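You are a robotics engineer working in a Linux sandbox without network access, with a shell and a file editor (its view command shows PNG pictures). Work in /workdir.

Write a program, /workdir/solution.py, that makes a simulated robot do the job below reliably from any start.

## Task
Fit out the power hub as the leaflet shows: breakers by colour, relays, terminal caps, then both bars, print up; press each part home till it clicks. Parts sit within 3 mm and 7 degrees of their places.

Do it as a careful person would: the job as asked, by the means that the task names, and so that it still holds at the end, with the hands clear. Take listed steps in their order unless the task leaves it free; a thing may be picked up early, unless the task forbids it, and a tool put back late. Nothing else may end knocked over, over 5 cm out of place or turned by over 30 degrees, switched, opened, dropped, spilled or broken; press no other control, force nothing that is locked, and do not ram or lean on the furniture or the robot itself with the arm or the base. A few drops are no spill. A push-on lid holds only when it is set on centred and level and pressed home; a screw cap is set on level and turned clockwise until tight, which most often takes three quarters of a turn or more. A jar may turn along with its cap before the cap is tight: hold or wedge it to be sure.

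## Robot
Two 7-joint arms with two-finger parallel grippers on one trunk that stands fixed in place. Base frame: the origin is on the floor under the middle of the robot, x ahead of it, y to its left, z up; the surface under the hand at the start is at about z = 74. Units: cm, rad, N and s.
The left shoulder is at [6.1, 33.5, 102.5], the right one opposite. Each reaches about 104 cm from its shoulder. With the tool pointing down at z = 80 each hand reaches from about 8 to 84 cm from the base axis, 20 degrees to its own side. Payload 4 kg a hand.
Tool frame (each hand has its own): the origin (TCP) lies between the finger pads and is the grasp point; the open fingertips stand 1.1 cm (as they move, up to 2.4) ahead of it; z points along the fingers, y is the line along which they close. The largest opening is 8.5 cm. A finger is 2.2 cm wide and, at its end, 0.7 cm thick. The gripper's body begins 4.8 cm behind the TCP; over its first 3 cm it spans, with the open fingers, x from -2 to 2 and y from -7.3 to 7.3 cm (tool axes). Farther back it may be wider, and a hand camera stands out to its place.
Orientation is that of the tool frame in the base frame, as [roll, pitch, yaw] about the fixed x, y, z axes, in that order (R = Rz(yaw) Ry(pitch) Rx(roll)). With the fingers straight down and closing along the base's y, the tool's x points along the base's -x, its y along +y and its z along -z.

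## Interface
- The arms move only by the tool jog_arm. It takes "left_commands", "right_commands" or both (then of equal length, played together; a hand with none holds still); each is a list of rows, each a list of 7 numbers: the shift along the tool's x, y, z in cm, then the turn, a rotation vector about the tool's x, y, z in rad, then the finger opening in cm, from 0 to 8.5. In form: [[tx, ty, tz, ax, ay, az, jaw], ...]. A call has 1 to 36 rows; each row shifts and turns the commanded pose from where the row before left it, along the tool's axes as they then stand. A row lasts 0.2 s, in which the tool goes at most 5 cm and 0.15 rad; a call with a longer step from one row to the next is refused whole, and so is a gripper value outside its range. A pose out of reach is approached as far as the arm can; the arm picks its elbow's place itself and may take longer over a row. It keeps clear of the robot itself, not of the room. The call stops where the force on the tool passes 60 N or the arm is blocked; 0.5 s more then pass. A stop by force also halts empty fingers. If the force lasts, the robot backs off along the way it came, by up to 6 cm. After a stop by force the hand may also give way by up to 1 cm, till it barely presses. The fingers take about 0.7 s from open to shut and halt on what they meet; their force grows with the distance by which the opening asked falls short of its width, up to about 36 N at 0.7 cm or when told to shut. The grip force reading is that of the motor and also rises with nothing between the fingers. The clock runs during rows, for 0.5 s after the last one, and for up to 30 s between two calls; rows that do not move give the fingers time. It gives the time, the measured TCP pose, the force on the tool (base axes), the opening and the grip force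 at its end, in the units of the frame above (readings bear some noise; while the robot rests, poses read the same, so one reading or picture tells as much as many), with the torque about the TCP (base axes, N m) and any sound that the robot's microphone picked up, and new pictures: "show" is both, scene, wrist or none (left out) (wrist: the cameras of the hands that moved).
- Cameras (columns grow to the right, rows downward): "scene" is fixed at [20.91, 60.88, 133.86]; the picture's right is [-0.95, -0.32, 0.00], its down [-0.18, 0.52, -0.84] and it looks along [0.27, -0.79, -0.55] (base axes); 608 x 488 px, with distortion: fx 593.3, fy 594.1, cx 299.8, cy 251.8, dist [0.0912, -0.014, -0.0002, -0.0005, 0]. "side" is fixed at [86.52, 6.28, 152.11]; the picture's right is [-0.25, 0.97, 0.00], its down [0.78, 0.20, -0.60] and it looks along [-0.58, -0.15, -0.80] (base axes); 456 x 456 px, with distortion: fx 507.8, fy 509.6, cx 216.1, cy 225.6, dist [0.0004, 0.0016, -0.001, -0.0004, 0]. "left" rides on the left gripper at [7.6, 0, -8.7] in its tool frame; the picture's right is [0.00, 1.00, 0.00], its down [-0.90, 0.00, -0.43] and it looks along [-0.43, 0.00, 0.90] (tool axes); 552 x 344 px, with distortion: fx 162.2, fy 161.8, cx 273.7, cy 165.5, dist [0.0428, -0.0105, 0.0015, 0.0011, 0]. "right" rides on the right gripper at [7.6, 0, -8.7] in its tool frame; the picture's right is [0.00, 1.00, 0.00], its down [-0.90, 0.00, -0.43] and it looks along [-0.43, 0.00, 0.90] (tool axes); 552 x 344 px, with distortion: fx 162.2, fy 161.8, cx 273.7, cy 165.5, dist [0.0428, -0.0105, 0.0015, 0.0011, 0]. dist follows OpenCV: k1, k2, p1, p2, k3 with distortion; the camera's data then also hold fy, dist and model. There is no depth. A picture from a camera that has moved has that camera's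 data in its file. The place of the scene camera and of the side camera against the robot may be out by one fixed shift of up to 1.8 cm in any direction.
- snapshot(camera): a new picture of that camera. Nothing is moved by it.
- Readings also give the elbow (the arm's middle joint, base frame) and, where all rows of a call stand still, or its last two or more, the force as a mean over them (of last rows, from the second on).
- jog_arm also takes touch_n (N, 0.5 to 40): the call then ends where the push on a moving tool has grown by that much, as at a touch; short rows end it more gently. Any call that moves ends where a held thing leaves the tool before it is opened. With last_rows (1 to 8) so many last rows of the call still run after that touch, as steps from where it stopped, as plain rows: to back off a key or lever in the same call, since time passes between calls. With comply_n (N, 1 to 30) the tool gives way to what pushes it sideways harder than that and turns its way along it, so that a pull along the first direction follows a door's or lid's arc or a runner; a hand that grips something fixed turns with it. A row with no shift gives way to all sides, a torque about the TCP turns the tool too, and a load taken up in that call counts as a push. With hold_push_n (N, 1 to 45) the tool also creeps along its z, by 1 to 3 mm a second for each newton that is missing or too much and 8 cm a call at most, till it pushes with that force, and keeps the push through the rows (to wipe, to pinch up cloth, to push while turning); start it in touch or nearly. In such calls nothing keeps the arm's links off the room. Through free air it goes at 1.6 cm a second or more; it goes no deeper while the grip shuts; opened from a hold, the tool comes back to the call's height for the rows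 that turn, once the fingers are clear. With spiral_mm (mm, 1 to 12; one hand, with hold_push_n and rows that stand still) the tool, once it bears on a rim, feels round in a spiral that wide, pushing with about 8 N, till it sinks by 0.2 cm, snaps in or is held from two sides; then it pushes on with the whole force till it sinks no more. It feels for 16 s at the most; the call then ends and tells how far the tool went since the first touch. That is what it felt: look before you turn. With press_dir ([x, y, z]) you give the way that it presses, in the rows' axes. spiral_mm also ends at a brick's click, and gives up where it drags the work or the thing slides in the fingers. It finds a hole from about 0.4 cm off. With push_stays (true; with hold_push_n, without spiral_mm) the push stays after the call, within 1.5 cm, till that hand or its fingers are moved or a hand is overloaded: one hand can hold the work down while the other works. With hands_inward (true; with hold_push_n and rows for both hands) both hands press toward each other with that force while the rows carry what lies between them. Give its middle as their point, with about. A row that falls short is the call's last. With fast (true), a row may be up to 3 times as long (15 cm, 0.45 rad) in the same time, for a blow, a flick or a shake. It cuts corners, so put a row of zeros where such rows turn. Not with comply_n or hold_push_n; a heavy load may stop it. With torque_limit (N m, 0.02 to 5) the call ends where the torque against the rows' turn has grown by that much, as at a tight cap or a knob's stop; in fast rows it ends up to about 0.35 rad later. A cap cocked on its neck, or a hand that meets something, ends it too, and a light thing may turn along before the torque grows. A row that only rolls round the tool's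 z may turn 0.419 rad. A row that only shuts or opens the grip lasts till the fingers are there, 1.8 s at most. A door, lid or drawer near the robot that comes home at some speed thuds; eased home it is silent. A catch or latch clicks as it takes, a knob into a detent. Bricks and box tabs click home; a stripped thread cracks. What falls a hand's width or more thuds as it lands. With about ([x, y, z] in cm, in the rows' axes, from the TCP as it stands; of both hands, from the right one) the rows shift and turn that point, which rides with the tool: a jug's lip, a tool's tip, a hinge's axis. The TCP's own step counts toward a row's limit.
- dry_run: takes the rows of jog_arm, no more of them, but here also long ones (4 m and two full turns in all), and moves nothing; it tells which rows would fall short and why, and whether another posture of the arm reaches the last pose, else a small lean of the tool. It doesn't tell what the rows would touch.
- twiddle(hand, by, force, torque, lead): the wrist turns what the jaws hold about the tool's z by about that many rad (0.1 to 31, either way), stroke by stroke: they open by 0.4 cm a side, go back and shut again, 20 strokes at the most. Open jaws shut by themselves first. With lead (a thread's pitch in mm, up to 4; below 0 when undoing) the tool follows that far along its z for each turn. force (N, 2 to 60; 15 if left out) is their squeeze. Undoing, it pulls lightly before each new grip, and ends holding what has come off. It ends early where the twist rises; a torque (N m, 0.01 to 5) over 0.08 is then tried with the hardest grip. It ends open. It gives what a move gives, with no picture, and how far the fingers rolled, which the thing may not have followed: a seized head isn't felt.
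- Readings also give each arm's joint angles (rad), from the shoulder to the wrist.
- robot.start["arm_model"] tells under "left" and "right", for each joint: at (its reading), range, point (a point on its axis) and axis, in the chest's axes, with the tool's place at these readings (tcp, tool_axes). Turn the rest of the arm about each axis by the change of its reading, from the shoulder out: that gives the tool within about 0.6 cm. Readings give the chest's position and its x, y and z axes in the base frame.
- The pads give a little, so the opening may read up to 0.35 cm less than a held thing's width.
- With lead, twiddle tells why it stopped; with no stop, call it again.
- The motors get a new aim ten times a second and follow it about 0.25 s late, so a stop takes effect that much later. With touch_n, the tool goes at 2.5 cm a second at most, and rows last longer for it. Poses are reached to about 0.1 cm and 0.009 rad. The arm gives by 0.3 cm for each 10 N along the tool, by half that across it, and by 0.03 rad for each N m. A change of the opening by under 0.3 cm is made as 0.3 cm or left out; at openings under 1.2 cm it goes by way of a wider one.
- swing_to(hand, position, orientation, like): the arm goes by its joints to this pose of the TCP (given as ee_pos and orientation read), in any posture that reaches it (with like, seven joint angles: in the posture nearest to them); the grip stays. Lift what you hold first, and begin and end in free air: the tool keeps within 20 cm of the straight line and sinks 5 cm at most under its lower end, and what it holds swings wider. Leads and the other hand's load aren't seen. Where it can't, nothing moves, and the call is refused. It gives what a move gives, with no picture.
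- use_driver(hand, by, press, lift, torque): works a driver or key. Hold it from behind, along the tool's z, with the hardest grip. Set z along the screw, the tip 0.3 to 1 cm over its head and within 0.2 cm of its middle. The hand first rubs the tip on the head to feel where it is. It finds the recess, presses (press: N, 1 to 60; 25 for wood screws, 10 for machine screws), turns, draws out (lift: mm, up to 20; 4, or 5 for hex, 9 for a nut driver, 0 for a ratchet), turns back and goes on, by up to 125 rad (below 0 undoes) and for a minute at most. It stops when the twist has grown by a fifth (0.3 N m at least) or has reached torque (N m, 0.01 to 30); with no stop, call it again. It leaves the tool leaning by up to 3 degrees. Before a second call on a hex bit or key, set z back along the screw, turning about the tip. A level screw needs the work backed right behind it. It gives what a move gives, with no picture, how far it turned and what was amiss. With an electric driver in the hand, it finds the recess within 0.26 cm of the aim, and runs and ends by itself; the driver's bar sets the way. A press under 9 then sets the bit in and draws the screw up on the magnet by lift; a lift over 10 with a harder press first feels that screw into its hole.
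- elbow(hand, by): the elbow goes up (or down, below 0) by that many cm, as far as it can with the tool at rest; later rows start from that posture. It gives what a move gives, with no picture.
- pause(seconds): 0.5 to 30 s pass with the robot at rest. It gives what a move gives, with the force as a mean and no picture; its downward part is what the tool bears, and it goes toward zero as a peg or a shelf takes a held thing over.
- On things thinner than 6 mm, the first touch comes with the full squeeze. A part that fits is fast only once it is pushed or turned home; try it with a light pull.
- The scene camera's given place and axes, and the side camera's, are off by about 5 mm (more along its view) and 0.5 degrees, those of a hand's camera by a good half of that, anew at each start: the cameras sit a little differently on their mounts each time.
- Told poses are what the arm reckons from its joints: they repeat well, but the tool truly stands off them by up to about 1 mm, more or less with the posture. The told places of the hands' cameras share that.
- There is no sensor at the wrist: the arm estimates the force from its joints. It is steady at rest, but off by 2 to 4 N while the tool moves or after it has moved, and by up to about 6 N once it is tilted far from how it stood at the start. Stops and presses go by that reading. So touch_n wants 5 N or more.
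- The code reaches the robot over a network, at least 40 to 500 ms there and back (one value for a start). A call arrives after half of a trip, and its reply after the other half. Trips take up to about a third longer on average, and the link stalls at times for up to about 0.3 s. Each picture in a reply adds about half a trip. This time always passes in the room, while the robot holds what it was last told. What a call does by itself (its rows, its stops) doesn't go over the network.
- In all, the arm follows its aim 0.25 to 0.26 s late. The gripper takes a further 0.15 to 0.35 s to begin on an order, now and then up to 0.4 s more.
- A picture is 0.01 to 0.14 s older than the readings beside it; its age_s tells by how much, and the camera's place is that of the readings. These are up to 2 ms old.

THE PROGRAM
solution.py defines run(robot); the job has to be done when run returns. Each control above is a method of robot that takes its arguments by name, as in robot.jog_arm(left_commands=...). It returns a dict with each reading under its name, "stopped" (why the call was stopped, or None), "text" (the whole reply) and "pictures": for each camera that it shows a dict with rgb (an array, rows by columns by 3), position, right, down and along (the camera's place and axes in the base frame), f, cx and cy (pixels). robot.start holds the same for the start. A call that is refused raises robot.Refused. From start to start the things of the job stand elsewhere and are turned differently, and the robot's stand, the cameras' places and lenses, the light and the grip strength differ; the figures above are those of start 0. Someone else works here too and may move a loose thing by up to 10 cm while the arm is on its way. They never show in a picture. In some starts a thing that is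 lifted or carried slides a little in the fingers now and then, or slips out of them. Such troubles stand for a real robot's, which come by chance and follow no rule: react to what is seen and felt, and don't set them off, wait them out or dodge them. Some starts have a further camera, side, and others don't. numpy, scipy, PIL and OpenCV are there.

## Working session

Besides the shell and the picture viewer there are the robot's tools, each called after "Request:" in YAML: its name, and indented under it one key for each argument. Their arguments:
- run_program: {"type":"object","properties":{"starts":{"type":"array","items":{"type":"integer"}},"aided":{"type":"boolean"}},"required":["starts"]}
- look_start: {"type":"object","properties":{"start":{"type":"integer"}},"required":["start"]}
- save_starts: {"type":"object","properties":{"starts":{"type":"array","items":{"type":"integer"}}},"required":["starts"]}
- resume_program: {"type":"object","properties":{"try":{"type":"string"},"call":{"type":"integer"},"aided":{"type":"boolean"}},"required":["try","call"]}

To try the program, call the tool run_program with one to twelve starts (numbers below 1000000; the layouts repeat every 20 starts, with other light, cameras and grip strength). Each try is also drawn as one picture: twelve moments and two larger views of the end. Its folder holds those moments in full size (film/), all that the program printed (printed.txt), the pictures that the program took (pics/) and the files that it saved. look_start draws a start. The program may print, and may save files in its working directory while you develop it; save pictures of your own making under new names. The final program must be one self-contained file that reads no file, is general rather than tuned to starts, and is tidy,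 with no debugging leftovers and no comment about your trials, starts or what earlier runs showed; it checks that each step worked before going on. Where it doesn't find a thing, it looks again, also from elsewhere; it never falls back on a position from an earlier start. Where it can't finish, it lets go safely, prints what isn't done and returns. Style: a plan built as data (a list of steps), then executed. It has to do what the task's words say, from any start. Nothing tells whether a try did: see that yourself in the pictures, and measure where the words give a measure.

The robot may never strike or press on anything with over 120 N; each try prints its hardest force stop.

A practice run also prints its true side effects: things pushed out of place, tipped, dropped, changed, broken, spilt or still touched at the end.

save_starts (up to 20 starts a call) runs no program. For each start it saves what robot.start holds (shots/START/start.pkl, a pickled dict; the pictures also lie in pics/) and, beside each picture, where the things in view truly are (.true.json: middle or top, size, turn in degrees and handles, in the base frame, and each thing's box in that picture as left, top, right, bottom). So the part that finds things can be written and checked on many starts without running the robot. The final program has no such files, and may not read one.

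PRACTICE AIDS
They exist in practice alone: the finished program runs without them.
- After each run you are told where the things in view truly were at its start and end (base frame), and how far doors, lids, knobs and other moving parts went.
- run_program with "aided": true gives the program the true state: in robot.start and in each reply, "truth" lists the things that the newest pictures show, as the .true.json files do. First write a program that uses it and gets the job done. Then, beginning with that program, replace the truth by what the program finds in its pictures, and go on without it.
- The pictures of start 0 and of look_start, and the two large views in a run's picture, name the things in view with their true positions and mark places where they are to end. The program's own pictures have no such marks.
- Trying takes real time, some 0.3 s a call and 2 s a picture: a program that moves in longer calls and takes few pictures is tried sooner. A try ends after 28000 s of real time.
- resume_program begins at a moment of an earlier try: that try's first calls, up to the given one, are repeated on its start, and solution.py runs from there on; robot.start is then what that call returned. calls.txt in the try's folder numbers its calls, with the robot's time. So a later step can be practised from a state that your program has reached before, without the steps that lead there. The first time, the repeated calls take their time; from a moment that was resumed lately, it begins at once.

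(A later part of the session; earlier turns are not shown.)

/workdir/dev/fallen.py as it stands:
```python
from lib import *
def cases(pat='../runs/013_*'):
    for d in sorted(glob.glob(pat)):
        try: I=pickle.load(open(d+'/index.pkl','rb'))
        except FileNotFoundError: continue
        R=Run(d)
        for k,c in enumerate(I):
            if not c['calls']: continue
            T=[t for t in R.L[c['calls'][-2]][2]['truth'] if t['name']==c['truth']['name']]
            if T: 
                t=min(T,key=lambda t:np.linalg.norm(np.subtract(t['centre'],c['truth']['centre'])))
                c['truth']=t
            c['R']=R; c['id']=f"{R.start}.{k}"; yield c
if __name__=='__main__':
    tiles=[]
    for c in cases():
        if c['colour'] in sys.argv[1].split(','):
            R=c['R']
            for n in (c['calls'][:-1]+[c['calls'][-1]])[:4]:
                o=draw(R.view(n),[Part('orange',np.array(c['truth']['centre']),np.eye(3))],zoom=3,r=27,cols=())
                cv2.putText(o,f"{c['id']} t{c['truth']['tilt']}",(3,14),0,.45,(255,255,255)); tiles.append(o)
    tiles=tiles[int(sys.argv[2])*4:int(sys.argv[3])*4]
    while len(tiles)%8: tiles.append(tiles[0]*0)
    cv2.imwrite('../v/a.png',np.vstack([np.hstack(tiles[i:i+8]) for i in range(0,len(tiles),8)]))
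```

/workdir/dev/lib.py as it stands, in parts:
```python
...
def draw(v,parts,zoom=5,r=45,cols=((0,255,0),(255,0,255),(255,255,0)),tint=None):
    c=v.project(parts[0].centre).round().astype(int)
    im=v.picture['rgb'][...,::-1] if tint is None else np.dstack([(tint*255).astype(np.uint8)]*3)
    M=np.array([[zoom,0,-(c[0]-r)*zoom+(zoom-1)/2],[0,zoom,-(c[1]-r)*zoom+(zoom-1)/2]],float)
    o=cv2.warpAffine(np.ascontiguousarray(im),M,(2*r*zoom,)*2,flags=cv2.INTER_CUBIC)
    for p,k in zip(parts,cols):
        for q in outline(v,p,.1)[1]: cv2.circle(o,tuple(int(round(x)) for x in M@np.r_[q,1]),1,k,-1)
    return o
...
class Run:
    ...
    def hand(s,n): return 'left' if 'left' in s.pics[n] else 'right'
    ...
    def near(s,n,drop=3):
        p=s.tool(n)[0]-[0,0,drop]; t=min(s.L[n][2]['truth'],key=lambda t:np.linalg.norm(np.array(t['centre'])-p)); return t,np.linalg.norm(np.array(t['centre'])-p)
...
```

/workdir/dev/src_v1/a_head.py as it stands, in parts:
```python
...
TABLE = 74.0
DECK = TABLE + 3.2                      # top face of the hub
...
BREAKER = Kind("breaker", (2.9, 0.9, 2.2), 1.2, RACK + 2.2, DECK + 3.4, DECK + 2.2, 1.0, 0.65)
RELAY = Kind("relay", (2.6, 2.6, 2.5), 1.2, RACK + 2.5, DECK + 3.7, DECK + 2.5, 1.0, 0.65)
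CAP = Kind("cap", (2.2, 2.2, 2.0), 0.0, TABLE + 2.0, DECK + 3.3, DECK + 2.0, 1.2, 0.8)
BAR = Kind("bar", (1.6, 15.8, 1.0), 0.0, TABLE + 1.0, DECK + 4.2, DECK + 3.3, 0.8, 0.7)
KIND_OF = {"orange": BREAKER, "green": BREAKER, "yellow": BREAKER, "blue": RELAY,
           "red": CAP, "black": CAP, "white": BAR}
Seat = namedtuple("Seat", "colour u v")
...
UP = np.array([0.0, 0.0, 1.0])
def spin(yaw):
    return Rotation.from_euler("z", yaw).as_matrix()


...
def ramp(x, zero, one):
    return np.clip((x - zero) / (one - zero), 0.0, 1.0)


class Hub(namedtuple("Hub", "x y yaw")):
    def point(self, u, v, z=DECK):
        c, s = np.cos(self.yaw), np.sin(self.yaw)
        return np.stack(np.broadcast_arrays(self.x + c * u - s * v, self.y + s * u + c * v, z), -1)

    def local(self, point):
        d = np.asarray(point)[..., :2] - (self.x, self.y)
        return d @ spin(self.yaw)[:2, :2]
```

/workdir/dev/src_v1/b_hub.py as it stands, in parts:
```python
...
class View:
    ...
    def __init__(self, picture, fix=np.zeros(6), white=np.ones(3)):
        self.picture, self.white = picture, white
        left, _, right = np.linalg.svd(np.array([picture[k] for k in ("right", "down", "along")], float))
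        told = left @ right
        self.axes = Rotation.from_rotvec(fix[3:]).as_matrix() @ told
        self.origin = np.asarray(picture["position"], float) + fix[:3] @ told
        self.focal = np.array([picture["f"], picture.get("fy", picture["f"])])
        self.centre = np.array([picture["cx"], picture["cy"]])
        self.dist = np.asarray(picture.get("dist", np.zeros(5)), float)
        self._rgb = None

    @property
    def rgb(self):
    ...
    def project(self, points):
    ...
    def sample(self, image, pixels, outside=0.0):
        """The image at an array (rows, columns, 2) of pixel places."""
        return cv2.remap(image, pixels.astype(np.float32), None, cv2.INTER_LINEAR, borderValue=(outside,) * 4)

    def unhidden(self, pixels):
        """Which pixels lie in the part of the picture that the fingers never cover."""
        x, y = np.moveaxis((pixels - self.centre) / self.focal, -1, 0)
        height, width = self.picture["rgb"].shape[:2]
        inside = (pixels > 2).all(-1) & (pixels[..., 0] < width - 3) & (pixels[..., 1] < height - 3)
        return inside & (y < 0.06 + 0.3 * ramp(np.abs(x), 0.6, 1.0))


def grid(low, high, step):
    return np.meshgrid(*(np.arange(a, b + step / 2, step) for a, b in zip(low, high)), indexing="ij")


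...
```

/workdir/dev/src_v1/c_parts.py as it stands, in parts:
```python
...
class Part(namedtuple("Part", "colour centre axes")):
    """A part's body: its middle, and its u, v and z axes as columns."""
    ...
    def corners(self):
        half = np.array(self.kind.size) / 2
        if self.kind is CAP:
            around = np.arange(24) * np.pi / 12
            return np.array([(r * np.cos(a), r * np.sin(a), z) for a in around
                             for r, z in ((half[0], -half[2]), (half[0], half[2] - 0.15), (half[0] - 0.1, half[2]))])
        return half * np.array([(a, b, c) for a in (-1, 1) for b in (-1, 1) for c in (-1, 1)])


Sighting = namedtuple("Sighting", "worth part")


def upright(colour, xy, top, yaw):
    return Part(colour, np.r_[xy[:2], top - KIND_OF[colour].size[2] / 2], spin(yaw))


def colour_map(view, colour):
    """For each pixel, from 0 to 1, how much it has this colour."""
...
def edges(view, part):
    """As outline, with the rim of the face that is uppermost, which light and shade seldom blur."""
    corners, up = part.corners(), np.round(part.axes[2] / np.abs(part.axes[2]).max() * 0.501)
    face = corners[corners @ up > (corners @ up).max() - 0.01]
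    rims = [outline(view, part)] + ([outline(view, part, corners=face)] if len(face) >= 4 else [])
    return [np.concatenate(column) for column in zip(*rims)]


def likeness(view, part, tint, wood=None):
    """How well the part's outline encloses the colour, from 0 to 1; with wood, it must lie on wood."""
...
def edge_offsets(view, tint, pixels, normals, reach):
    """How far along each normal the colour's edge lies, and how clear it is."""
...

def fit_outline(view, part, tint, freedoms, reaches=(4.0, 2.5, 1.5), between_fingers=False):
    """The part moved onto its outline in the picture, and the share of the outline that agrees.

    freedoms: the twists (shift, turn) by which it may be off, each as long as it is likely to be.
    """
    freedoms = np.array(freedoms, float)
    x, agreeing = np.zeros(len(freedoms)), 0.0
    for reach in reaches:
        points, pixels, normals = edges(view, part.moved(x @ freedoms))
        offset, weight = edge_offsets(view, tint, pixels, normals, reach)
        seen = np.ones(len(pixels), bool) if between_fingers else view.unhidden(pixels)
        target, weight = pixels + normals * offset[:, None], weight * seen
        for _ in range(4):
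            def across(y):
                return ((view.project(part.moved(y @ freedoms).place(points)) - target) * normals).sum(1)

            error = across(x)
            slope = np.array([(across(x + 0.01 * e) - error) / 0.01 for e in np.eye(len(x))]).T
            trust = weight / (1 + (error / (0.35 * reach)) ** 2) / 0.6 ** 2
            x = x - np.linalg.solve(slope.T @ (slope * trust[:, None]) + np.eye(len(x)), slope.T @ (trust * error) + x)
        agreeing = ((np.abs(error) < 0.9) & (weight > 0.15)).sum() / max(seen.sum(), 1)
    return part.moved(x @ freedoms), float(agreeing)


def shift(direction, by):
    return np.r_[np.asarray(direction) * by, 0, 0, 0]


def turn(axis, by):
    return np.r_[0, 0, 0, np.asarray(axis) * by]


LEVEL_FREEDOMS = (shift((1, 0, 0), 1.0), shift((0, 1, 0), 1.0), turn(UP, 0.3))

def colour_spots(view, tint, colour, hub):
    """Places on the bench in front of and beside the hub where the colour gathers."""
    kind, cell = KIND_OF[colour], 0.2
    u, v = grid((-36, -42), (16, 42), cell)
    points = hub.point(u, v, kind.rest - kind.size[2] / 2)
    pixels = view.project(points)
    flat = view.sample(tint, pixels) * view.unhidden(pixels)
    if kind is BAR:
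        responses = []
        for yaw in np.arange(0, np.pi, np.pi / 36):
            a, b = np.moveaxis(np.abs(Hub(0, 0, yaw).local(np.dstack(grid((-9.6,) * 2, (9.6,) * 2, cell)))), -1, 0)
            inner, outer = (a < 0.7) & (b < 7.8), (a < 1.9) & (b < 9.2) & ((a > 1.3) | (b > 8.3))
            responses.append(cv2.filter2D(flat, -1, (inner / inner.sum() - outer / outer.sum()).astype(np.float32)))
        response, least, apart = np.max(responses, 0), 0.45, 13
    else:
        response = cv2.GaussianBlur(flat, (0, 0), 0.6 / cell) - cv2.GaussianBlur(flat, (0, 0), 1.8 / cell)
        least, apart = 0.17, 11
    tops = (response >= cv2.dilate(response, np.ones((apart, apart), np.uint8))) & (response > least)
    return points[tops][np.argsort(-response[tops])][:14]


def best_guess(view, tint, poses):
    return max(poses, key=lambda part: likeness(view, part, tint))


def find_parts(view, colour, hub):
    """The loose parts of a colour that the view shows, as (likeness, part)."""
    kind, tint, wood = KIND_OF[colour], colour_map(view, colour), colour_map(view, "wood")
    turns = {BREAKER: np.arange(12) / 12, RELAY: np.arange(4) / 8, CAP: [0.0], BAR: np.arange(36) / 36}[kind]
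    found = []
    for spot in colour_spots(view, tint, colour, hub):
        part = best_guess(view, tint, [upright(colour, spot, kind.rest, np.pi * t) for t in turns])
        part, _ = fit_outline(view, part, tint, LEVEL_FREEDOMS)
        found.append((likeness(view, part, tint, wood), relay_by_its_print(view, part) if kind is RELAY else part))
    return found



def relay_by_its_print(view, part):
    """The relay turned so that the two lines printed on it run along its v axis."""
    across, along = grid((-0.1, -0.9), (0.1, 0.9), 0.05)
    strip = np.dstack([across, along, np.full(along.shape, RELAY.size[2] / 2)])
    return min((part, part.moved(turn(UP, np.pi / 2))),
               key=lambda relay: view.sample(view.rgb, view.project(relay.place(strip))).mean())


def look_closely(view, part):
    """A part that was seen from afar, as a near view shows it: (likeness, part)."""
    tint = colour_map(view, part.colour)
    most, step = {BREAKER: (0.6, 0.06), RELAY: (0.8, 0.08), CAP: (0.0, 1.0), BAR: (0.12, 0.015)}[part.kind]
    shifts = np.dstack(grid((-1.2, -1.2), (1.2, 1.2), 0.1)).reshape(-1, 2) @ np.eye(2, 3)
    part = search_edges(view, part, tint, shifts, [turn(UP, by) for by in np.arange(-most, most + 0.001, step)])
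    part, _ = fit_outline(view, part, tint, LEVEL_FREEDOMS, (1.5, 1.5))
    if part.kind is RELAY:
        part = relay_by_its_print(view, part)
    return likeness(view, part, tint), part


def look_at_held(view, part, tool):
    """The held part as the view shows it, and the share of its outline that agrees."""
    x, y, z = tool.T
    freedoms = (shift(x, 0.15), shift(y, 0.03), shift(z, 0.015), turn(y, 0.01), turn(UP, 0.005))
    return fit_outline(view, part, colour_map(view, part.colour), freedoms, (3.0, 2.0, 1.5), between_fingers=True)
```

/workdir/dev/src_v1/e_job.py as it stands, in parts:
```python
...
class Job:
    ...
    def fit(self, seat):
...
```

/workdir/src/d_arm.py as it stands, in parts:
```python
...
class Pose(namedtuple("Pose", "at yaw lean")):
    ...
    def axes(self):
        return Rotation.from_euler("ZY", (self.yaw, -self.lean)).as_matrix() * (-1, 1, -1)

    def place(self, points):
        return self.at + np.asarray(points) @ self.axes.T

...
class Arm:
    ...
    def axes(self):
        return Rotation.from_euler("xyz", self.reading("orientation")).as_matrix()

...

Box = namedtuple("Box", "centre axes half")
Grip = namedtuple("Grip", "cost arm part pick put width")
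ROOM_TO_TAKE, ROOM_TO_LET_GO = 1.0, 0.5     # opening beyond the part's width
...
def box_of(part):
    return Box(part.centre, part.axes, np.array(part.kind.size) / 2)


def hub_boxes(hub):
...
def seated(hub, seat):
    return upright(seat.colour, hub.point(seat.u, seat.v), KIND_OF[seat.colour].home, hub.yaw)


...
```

View /workdir/v/b.png

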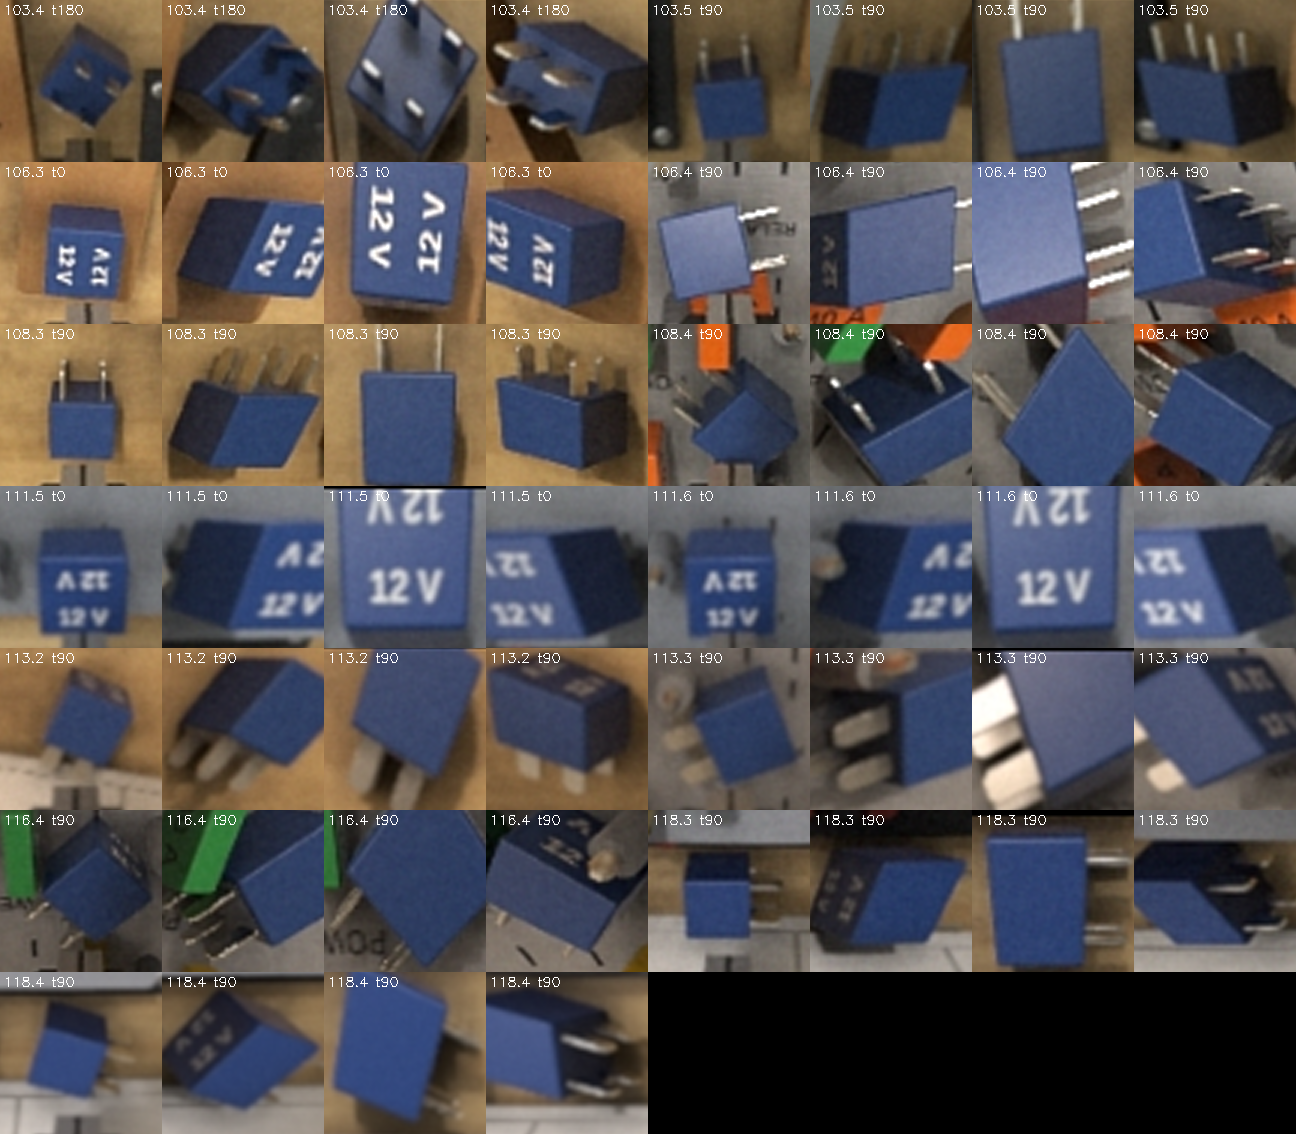

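View /workdir/v/a.png

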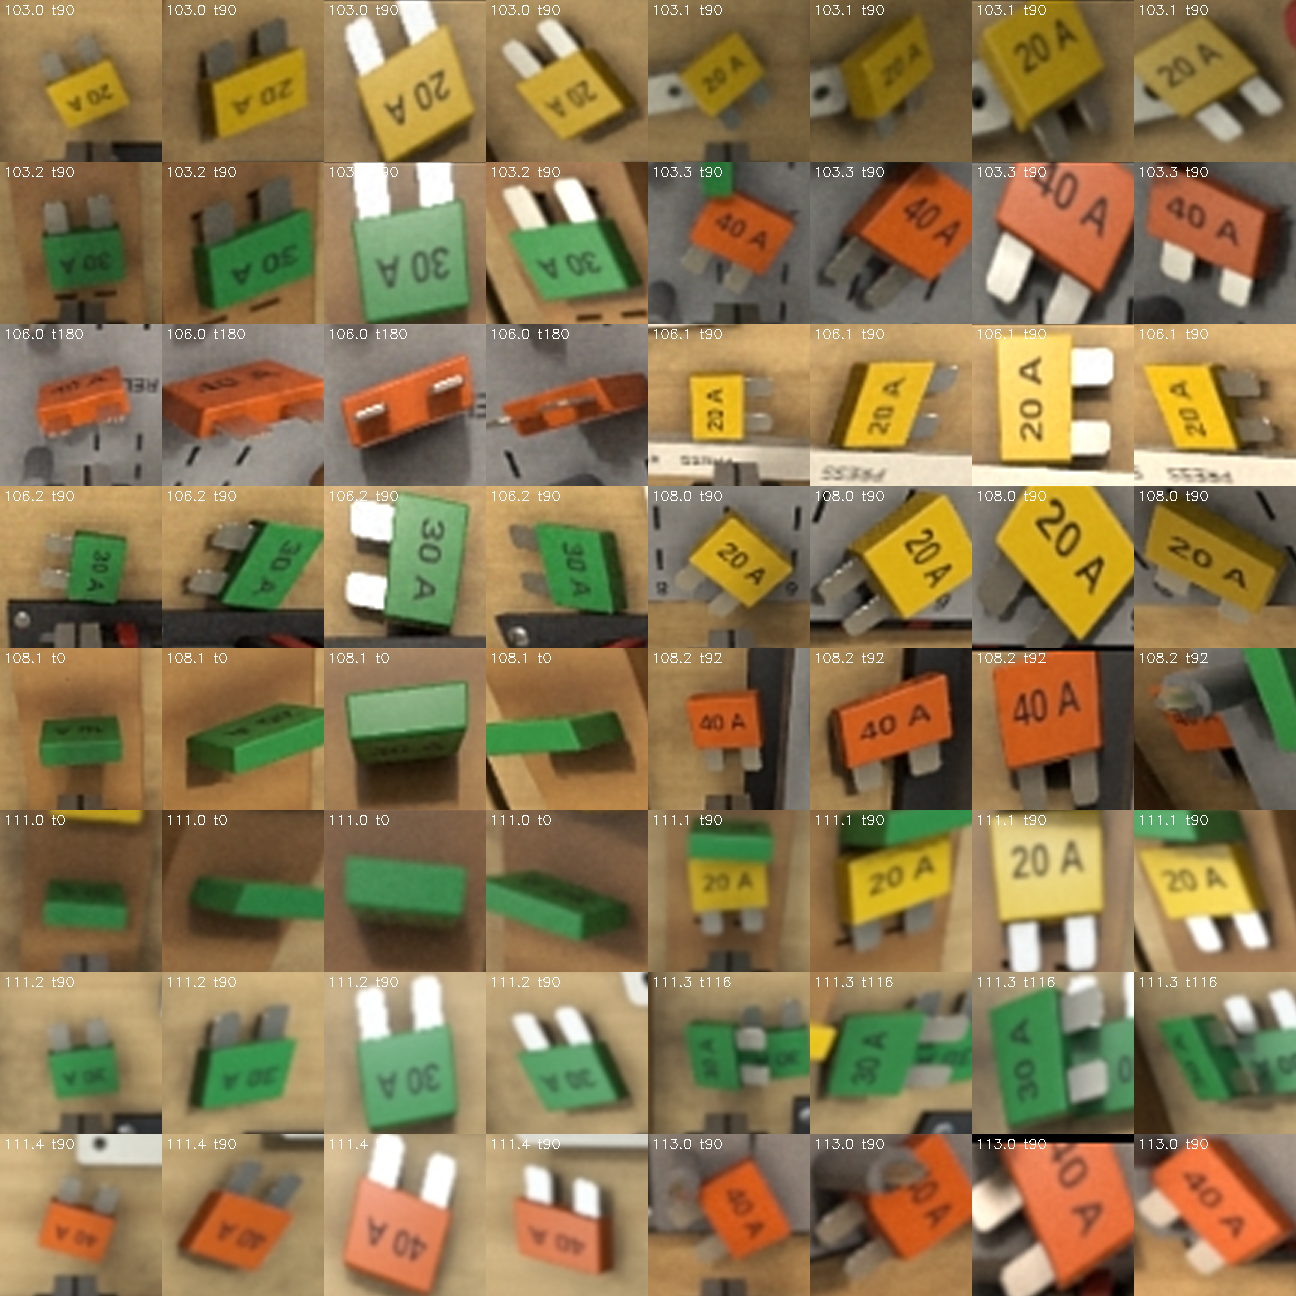

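```bash
cd /workdir; python3 - <<'E'
p='src/b_hub.py'; s=open(p).read()
s=s.replace('''        self._rgb = None

    @property''','''        self.covered = np.zeros(picture["rgb"].shape[:2], np.uint8)
        self._rgb = None

    @property''')
s=s.replace('''    def unhidden(self, pixels):
        """Which pixels lie in the part of the picture that the fingers never cover."""''','''    def cover(self, corners):
        """Leave out of account what lies within the outline of these points."""
        pixels = self.project(corners)
        if pixels.min() > -900:
            hull = cv2.convexHull(np.round(pixels).astype(np.int32))
            cv2.fillConvexPoly(self.covered, hull, 1)
            cv2.polylines(self.covered, [hull], True, 1, 3)

    def unhidden(self, pixels):
        """Which pixels lie in the part of the picture that neither the fingers nor other things cover."""''')
s=s.replace('''        return inside & (y < 0.06 + 0.3 * ramp(np.abs(x), 0.6, 1.0))
''','''        columns, rows = np.moveaxis(np.clip(np.round(pixels), 0, (width - 1, height - 1)).astype(int), -1, 0)
        return inside & (y < 0.06 + 0.3 * ramp(np.abs(x), 0.6, 1.0)) & (self.covered[rows, columns] == 0)
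''')
open(p,'w').write(s)

p='src/c_parts.py'; s=open(p).read()
a=s.index('def fit_outline'); b=s.index('def shift(')
s=s[:a]+'''def fit_outline(views, tints, part, freedoms, reaches=(4.0, 2.5, 1.5), between_fingers=False):
    """The part moved onto its outline in the pictures, and the share of the outline that agrees.

    freedoms: the twists (shift, turn) by which it may be off, each as long as it is likely to be.
    """
    freedoms = np.array(freedoms, float)
    x, agreeing = np.zeros(len(freedoms)), 0.0
    for reach in reaches:
        rims, weights, in_sight = [], [], 0
        for view, tint in zip(views, tints):
            points, pixels, normals = edges(view, part.moved(x @ freedoms))
            offset, weight = edge_offsets(view, tint, pixels, normals, reach)
            seen = np.ones(len(pixels), bool) if between_fingers else view.unhidden(pixels)
            rims.append((view, points, pixels + normals * offset[:, None], normals))
            weights.append(weight * seen)
            in_sight += seen.sum()
        weight = np.concatenate(weights)

        def across(y):
            moved = part.moved(y @ freedoms)
            return np.concatenate([((view.project(moved.place(points)) - target) * normals).sum(1)
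                                   for view, points, target, normals in rims])

        for _ in range(4):
            error = across(x)
            slope = np.array([(across(x + 0.01 * e) - error) / 0.01 for e in np.eye(len(x))]).T
            trust = weight / (1 + (error / (0.35 * reach)) ** 2) / 0.6 ** 2
            x = x - np.linalg.solve(slope.T @ (slope * trust[:, None]) + np.eye(len(x)), slope.T @ (trust * error) + x)
        agreeing = ((np.abs(error) < 0.9) & (weight > 0.15)).sum() / max(in_sight, 1)
    return part.moved(x @ freedoms), float(agreeing)


'''+s[b:]
a=s.index('def colour_spots'); b=s.index('def best_guess')
s=s[:a]+'''def colour_spots(views, tints, kind, points):
    """Those of a level grid of points at which the colour gathers, as (strength, point), the best first."""
    cell, pixels = np.linalg.norm(points[1, 0] - points[0, 0]), [view.project(points) for view in views]
    seen = np.array([view.unhidden(at) for view, at in zip(views, pixels)])
    colour = np.array([view.sample(tint, at) for view, tint, at in zip(views, tints, pixels)])
    flat = (((colour * seen).sum(0) / np.maximum(seen.sum(0), len(views) / 2)) ** len(views)).astype(np.float32)
    if kind is BAR:
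        responses = []
        for yaw in np.arange(0, np.pi, np.pi / 36):
            a, b = np.moveaxis(np.abs(Hub(0, 0, yaw).local(np.dstack(grid((-9.6,) * 2, (9.6,) * 2, cell)))), -1, 0)
            inner, outer = (a < 0.7) & (b < 7.8), (a < 1.9) & (b < 9.2) & ((a > 1.3) | (b > 8.3))
            responses.append(cv2.filter2D(flat, -1, (inner / inner.sum() - outer / outer.sum()).astype(np.float32)))
        response = np.max(responses, 0) / 0.45
    else:
        response = (cv2.GaussianBlur(flat, (0, 0), 0.6 / cell) - cv2.GaussianBlur(flat, (0, 0), 1.8 / cell)) / 0.17
    tops = (response >= cv2.dilate(response, np.ones((11, 11), np.uint8))) & (response > 0.4)
    return sorted(zip(response[tops], points[tops]), key=lambda spot: -spot[0])[:14]


def bench(hub, height):
    return hub.point(*grid((-36, -42), (18, 42), 0.2), height)


'''+s[b:]
s=s.replace('''    for spot in colour_spots(view, tint, colour, hub):
        part = best_guess(view, tint, [upright(colour, spot, kind.rest, np.pi * t) for t in turns])
        part, _ = fit_outline(view, part, tint, LEVEL_FREEDOMS)
''','''    for strength, spot in colour_spots([view], [tint], kind, bench(hub, kind.rest - kind.size[2] / 2)):
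        if strength < 1:
            break
        part = best_guess(view, tint, [upright(colour, spot, kind.rest, np.pi * t) for t in turns])
        part, _ = fit_outline([view], [tint], part, LEVEL_FREEDOMS)
''')
s=s.replace("part, _ = fit_outline(view, part, tint, LEVEL_FREEDOMS, (1.5, 1.5))","part, _ = fit_outline([view], [tint], part, LEVEL_FREEDOMS, (1.5, 1.5))")
s=s.replace("fit_outline(view, part, colour_map(view, part.colour), freedoms,","fit_outline([view], [colour_map(view, part.colour)], part, freedoms,")
s=s.replace("    return found\n\n\n\n","    return found\n\n\n")
s=s.replace('''Sighting = namedtuple("Sighting", "worth part")
''','''Sighting = namedtuple("Sighting", "worth part")
Box = namedtuple("Box", "centre axes half")
CUBE = np.array([(a, b, c) for a in (-1, 1) for b in (-1, 1) for c in (-1, 1)])
''')
s=s.replace("        return half * np.array([(a, b, c) for a in (-1, 1) for b in (-1, 1) for c in (-1, 1)])","        return half * CUBE")
open(p,'w').write(s)
p='src/d_arm.py'; s=open(p).read()
s=s.replace('Box = namedtuple("Box", "centre axes half")\n','')
open(p,'w').write(s)
E
cat > src/c_stray.py <<'E'


# ------------------------------------------------------------------ a part that has fallen or been moved

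ALL_FREEDOMS = tuple(shift(axis, 0.7) for axis in np.eye(3)) + tuple(turn(axis, 0.25) for axis in np.eye(3))
ON_EACH_FACE = [np.roll(np.eye(3), k, 1) for k in range(3)]
BLADES = {BREAKER: ([(u, 0.0) for u in (-0.8, 0.8)], 0.36),                         # places (u, v), half width
          RELAY: ([(u, v) for u in (-0.65, 0.65) for v in (-0.8, 0.8)], 0.28)}


def cover_obstacles(view, boxes, point):
    """Leave out of the view those things that may stand between its camera and the point."""
    for box in boxes:
        corners = box.centre + (box.half * CUBE) @ box.axes.T
        nearest = box.centre + box.axes @ np.clip((point - box.centre) @ box.axes, -box.half, box.half)
        if corners[:, 2].max() > point[2] + 0.3 and (nearest - point)[:2] @ (view.origin - point)[:2] > 0:
            view.cover(np.maximum(corners, (-np.inf, -np.inf, point[2])))


def lying_poses(colour, centre):
    """The part on each of its faces and at each yaw, both flat and propped up."""
    kind = KIND_OF[colour]
    faces, yaws, tilts = {BREAKER: (3, np.arange(15) / 15, (0.4, 0.8, -0.4)), RELAY: (1, np.arange(8) / 16, (0.4, 0.8, -0.4)),
                          CAP: (2, np.arange(12) / 12, (0.5, -0.5)), BAR: (1, np.arange(60) / 60, (0.2, -0.2))}[kind]
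    props = [np.eye(3)] + [Rotation.from_euler(axis, tilt).as_matrix() for axis in "xy" for tilt in tilts]
    return [Part(colour, centre, spin(np.pi * yaw) @ prop @ face)
            for face in ON_EACH_FACE[:faces] for yaw in yaws for prop in props]


def laid_flat(part):
    """The part with a face exactly level, if one nearly is; else None."""
    nearest = np.abs(part.axes[2]).argmax()
    axis = part.axes[:, nearest] * np.sign(part.axes[2, nearest])
    if part.kind is CAP and nearest != 2:
        axis = UP - part.axes[:, 2] * part.axes[2, 2]
    return part.moved(np.r_[0, 0, 0, np.cross(axis, UP)]) if axis[2] > np.cos(0.1) else None


def blades_seen(views, part):
    """How clearly the views show blades where the part would have them; None if they would be hidden."""
    places, half_width = BLADES[part.kind]
    roots = np.array([(u, v, -part.kind.size[2] / 2 - out) for u, v in places for out in (0.3, 0.5, 0.7, 0.9)])
    ridges = []
    for view in views:
        middle, further, side = (view.project(part.place(roots + by)) for by in ((0, 0, 0), (0, 0, -0.1), (half_width, 0, 0)))
        normal = (further - middle)[:, ::-1] * (1, -1) / (np.linalg.norm(further - middle, axis=1, keepdims=True) + 1e-9)
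        beside = normal * (np.abs(((side - middle) * normal).sum(1, keepdims=True)) + 2.0)
        on, left, right = view.sample(view.rgb, np.array([middle, middle + beside, middle - beside]))
        ridge = np.sqrt(np.clip(((on - left) * (on - right)).sum(1), 0, None)) / (on.mean(1) + left.mean(1) + 20)
        body = cv2.convexHull(view.project(part.place(part.corners())).astype(np.float32))
        clear = [cv2.pointPolygonTest(body, tuple(pixel), True) < -1.5 for pixel in middle]
        facing = part.axes[:, 2] @ (view.origin - part.place(roots[0])) < 0
        ridges += list(np.minimum(ridge, 0.5)[view.unhidden(middle) & (facing | np.array(clear))])
    return np.mean(ridges) if len(ridges) > len(roots) else None


def face_samples(views, part, points, way):
    """For each view that sees the part's top (way 1) or bottom (-1): how squarely, and the grey at the points."""
    spots = part.place(np.c_[points, np.full(len(points), way * part.kind.size[2] / 2)])
    for view in views:
        gaze = view.origin - spots.mean(0)
        square, pixels = way * part.axes[:, 2] @ gaze / np.linalg.norm(gaze), view.project(spots)
        if square > 0.25 and view.unhidden(pixels).mean() > 0.7:
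            yield square, view.sample(view.rgb, pixels[None])[0].mean(1)


def bore_seen(views, part, way):
    """How much darker the middle of one end of a cap is than its rim."""
    around = np.arange(12) * np.pi / 6
    circles = np.concatenate([np.c_[np.cos(around), np.sin(around)] * radius for radius in (0.4, 0.95)])
    seen = [(square, 1 - np.median(grey[:12]) / (np.median(grey[12:]) + 2))
            for square, grey in face_samples(views, part, circles, way)]
    return np.average([dark for _, dark in seen], weights=[square for square, _ in seen]) if seen else 0.2


def print_seen(views, part, way):
    """How strongly print stands out on the top or bottom of a relay or bar."""
    strips = (grid((-0.7, -0.9), (0.7, 0.9), 0.1) if part.kind is RELAY else grid((-0.3, -4.5), (0.3, 4.5), 0.1))
    seen = [(square, grey.std() / (grey.mean() + 10))
            for square, grey in face_samples(views, part, np.dstack(strips).reshape(-1, 2), way)]
    return np.average([mottled for _, mottled in seen], weights=[square for square, _ in seen]) if seen else 0.07


def right_way_round(views, part):
    """Of the poses that fill the same space, the one that fits the part's blades, bore or print."""
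    def evidence(turned):
        if turned.kind is CAP:
            return bore_seen(views, turned, -1)
        if turned.kind is BAR:
            return print_seen(views, turned, 1)
        if turned.place((0, 0, -turned.kind.size[2] / 2 - turned.kind.blades))[2] < TABLE - 0.5:
            return -1.0
        blades = blades_seen(views, turned)
        return (0.09 if blades is None else blades) + (0.5 * print_seen(views, turned, 1) if turned.kind is RELAY else 0.0)

    alike = Rotation.create_group("O").as_matrix() if part.kind is RELAY else (np.eye(3), np.diag((1, -1, -1)))
    ranked = sorted(((evidence(part._replace(axes=part.axes @ way)), k) for k, way in enumerate(alike)), reverse=True)  #dev
    right_way_round.log = [round(float(e), 2) for e, _ in ranked[::2 if part.kind is RELAY else 1][:4]]  #dev
    return max((part._replace(axes=part.axes @ way) for way in alike), key=evidence)


def locate(views, colour, near, boxes):
    """The part that lies in any pose near a place, from several views: (likeness, part)."""
    kind, tints = KIND_OF[colour], [colour_map(view, colour) for view in views]
    around = Hub(*near[:2], 0.0)
    reach = 14.0 if kind is BAR else 6.0
    spots = [spot for height in np.arange(TABLE + 0.5, DECK + 4.0, 0.35)
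             for spot in colour_spots(views, tints, kind, around.point(*grid((-reach,) * 2, (reach,) * 2, 0.2), height))
             if np.linalg.norm((spot[1] - near)[:2]) < 4.5]
    if not spots:
        return 0.0, None
    centre = max(spots, key=lambda spot: spot[0])[1]
    for view in views:
        cover_obstacles(view, boxes, centre)

    def score(part):
        return np.mean(sorted(likeness(view, part, tint) for view, tint in zip(views, tints))[len(views) // 4:])

    guesses = sorted(lying_poses(colour, centre), key=score, reverse=True)[:8]
    fits = [fit_outline(views, tints, guess, ALL_FREEDOMS, (4.0, 3.0, 2.0, 1.5)) for guess in guesses]
    part, agreeing = max(fits, key=lambda fit: score(fit[0]) + fit[1])
    flat = laid_flat(part)
    if flat:
        part, agreeing = fit_outline(views, tints, flat, LEVEL_FREEDOMS + (shift(UP, 0.3),), (1.5,))
    part = right_way_round(views, part)
    if kind is RELAY and part.axes[2, 2] > 0.9:
        part = relay_by_its_print(views[0], part)
    locate.log = (round(score(part), 2), round(agreeing, 2))  #dev
    return (score(part) + agreeing) / 2, part
E
cd dev; cat > t13.py <<'E'
from fallen import *
rng=np.random.default_rng(0); tiles=[]
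sel=sys.argv[1].split(',')
for c in cases(sys.argv[2] if len(sys.argv)>2 else '../runs/013_*'):
    if c['colour'] not in sel and c['id'] not in sel: continue
    R=c['R']; t=c['truth']; views=[R.view(n) for n in c['calls'][:-1]]; hub=R.cal[R.hand(c['calls'][0])][2]
    off=np.r_[np.array(hub[:2])-R.hub0[:2],0]; tc=np.array(t['centre'])+off
    known=[seated(hub,Seat(*s)) for s in c['fitted']]+[p for p in (Part(*x) for x in c['loose']) if np.linalg.norm(p.centre-tc)>1.5 and p.kind.blades]
    for v in views:
        for p in known:
            if p.colour==c['colour']: v.cover(p.place(p.corners()))
    boxes=hub_boxes(hub)+[box_of(p) for p in known]+[Box(*b) for b in c['racks']]
    t0=time.time(); sc,p=locate(views,c['colour'],tc+np.r_[rng.uniform(-2,2,2),0],boxes)
    if p is None: print(c['id'],c['colour'],'NONE'); continue
    err=p.place((0,0,-p.kind.blades/2))-tc; tilt=np.degrees(np.arccos(np.clip(p.axes[2,2],-1,1)))
    bad=np.linalg.norm(err)>.3 or abs(tilt-t['tilt'])>8
    print(c['id'],c['colour'][:3],locate.log,err.round(2),f"tilt {tilt:.0f}/{t['tilt']}",right_way_round.log,f'{time.time()-t0:.1f}s','BAD' if bad else '')
    if bad or c['id'] in sel:
        for v in (views*2)[:4]:
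            r=90 if p.kind is BAR else 36
            o=cv2.resize(draw(v,[p],zoom=3,r=r),(216,216)); cv2.putText(o,c['id'],(3,14),0,.45,(255,255,255)); tiles.append(o)
if tiles:
    while len(tiles)%8: tiles.append(tiles[0]*0)
    cv2.imwrite('../v/a.png',np.vstack([np.hstack(tiles[i:i+8]) for i in range(0,len(tiles),8)]))
E
python3 t13.py orange,green,yellow,blue,red,black,white
```

```text
103.0 yel (np.float64(0.88), 0.77) [ 0.02 -0.03  0.  ] tilt 90/90 [0.28, 0.01] 1.0s 
103.1 yel (np.float64(0.9), 0.76) [ 0.04 -0.07 -0.  ] tilt 90/90 [0.25, 0.01] 0.9s 
103.2 gre (np.float64(0.91), 0.74) [0.05 0.01 0.01] tilt 90/90 [0.34, 0.06] 0.9s 
103.3 ora (np.float64(0.84), 0.77) [ 0.02  0.01 -0.01] tilt 90/90 [0.33, 0.04] 0.9s 
103.4 blu (np.float64(0.5), 0.29) [ 0.25 -0.29  0.89] tilt 18/180 [0.24, 0.24, 0.23, 0.19] 0.5s BAD
103.5 blu (np.float64(0.73), 0.68) [ 0.04 -0.07 -0.01] tilt 90/90 [0.25, 0.19, 0.13, 0.1] 0.5s 
103.6 red (np.float64(0.92), 0.81) [ 0.05  0.02 -0.02] tilt 90/90 [0.72, 0.41] 0.8s 
103.7 bla (np.float64(0.82), 0.65) [-0.01 -0.01  0.15] tilt 180/180 [0.87, 0.2] 0.8s 
103.8 whi (np.float64(0.84), 0.85) [ 0.05 -0.   -0.  ] tilt 0/0 [0.14, 0.07] 3.0s 
106.0 ora (np.float64(0.63), 0.84) [-0.03  0.03 -0.03] tilt 180/180 [0.16, 0.09] 0.9s 
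106.1 yel (np.float64(0.89), 0.89) [-0.03  0.06  0.01] tilt 90/90 [0.23, 0.01] 0.9s 
106.2 gre (np.float64(0.89), 0.9) [-0.02 -0.03  0.02] tilt 90/90 [0.24, 0.03] 0.9s 
106.3 blu (np.float64(0.81), 0.52) [-0.02 -0.02 -0.69] tilt 0/0 [0.26, 0.25, 0.19, 0.14] 0.5s BAD
106.4 blu (np.float64(0.79), 0.36) [-0.27 -0.05  0.87] tilt 88/90 [0.4, 0.35, 0.24, 0.22] 0.5s BAD
106.5 red (np.float64(0.82), 0.83) [ 0.   -0.03 -0.03] tilt 0/0 [0.2, -0.17] 0.8s 
106.6 bla (np.float64(0.87), 0.76) [ 0.02 -0.    0.22] tilt 180/180 [0.84, 0.2] 0.8s 
106.7 whi (np.float64(0.87), 0.82) [ 0.03 -0.02 -0.03] tilt 0/0 [0.15, 0.07] 2.7s 
108.0 yel (np.float64(0.89), 0.82) [-0.01  0.06  0.01] tilt 90/90 [0.17, 0.02] 0.9s 
108.1 gre (np.float64(0.83), 0.72) [ 0.06  0.06 -0.08] tilt 0/0 [0.09, 0.02] 0.9s 
108.2 ora (np.float64(0.89), 0.71) [ 0.06  0.01 -0.03] tilt 91/92 [0.31, 0.11] 0.9s 
108.3 blu (np.float64(0.8), 0.79) [-0.06 -0.02 -0.03] tilt 90/90 [0.26, 0.16, 0.12, 0.1] 0.5s 
108.4 blu (np.float64(0.9), 0.56) [0.82 0.97 0.07] tilt 90/90 [0.26, 0.21, 0.2, 0.12] 0.5s BAD
108.5 red (np.float64(0.87), 0.8) [-0.02 -0.03 -0.07] tilt 0/0 [0.2, -0.14] 0.8s 
108.6 bla (np.float64(0.84), 0.67) [0.01 0.02 0.13] tilt 180/180 [0.87, 0.2] 0.8s 
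108.7 whi (np.float64(0.89), 0.86) [ 0.    0.02 -0.02] tilt 0/0 [0.18, 0.07] 3.3s 
111.0 gre (np.float64(0.82), 0.62) [ 0.07  0.08 -0.04] tilt 0/0 [0.09, 0.03] 0.9s 
111.1 yel (np.float64(0.79), 0.62) [ 0.07  0.07 -0.31] tilt 85/90 [0.28, 0.09] 0.9s BAD
111.2 gre (np.float64(0.91), 0.79) [ 0.03  0.05 -0.04] tilt 90/90 [0.27, 0.0] 0.9s 
111.3 gre (np.float64(0.85), 0.69) [ 0.01  0.12 -0.18] tilt 109/116 [0.22, 0.03] 0.9s 
111.4 ora (np.float64(0.84), 0.79) [-0.06  0.01 -0.03] tilt 90/90 [0.26, 0.01] 0.9s 
111.5 blu (np.float64(0.78), 0.41) [ 0.03  0.05 -0.78] tilt 0/0 [0.24, 0.22, 0.12, 0.11] 0.6s BAD
111.6 blu (np.float64(0.73), 0.36) [-0.02  0.23 -1.39] tilt 19/0 [0.25, 0.24, 0.19, 0.16] 0.6s BAD
111.7 bla (np.float64(0.83), 0.7) [-0.03 -0.01 -0.16] tilt 0/0 [0.2, -0.04] 0.8s 
111.8 whi (np.float64(0.88), 0.64) [ 0.08 -0.04  0.01] tilt 6/0 [0.12, 0.07] 2.8s 
113.0 ora (np.float64(0.85), 0.84) [ 0.04 -0.02 -0.03] tilt 90/90 [0.33, 0.01] 0.9s 
113.1 yel (np.float64(0.88), 0.9) [ 0.01  0.   -0.05] tilt 0/0 [0.09, 0.02] 0.9s 
113.2 blu (np.float64(0.81), 0.6) [ 0.05  0.04 -0.06] tilt 90/90 [0.42, 0.14, 0.07, 0.05] 0.5s 
113.3 blu (np.float64(0.77), 0.31) [-0.11 -0.1   1.3 ] tilt 92/90 [0.31, 0.25, 0.24, 0.23] 0.5s BAD
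113.4 red (np.float64(0.8), 0.67) [-0.03 -0.   -0.02] tilt 0/0 [0.2, -0.08] 0.8s 
113.5 whi (np.float64(0.92), 0.9) [3.22 1.08 0.03] tilt 0/0 [0.1, 0.07] 2.6s BAD
116.0 ora (np.float64(0.9), 0.87) [-0.01 -0.    0.03] tilt 90/90 [0.41, 0.1] 0.9s 
116.1 gre (np.float64(0.9), 0.81) [ 0.08  0.04 -0.07] tilt 115/118 [0.19, 0.01] 0.9s 
116.2 green NONE
116.3 ora (np.float64(0.7), 0.58) [ 0.75 -0.16 -1.  ] tilt 28/90 [0.09, 0.09] 0.9s BAD
116.4 blu (np.float64(0.76), 0.31) [-0.31  0.55  0.48] tilt 41/90 [0.22, 0.22, 0.21, 0.2] 0.6s BAD
116.5 red (np.float64(0.76), 0.8) [-0.07 -0.06 -0.09] tilt 0/0 [0.2, -0.07] 0.8s 
116.6 bla (np.float64(0.79), 0.68) [ 0.05 -0.07 -0.04] tilt 90/90 [0.49, 0.2] 0.7s 
116.7 whi (np.float64(0.5), 0.28) [5.94 2.88 0.75] tilt 12/86 [0.22, 0.07] 2.7s BAD
116.8 whi (np.float64(0.89), 0.83) [-0.03  0.01 -0.02] tilt 0/0 [0.13, 0.07] 2.8s 
118.0 yel (np.float64(0.88), 0.79) [ 0.04 -0.05 -0.  ] tilt 90/89 [0.37, 0.01] 0.9s 
118.1 gre (np.float64(0.92), 0.72) [-0.01 -0.03 -0.02] tilt 79/82 [0.27, 0.11] 0.9s 
118.2 ora (np.float64(0.88), 0.87) [ 0.01 -0.05  0.06] tilt 90/90 [0.35, 0.07] 0.9s 
118.3 blu (np.float64(0.83), 0.64) [ 0.06  0.   -0.08] tilt 90/90 [0.33, 0.32, 0.31, 0.28] 0.5s 
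118.4 blu (np.float64(0.81), 0.6) [-0.41 -1.14  0.  ] tilt 90/90 [0.34, 0.34, 0.27, 0.23] 0.5s BAD
118.5 red (np.float64(0.83), 0.66) [-0.01 -0.02 -0.07] tilt 6/0 [0.2, -0.08] 0.8s 
118.6 bla (np.float64(0.85), 0.77) [-0.04 -0.08 -0.03] tilt 90/90 [0.52, 0.16] 0.7s 
118.7 whi (np.float64(0.89), 0.69) [-0.04  0.    0.01] tilt 6/0 [0.2, 0.07] 2.8s 
```

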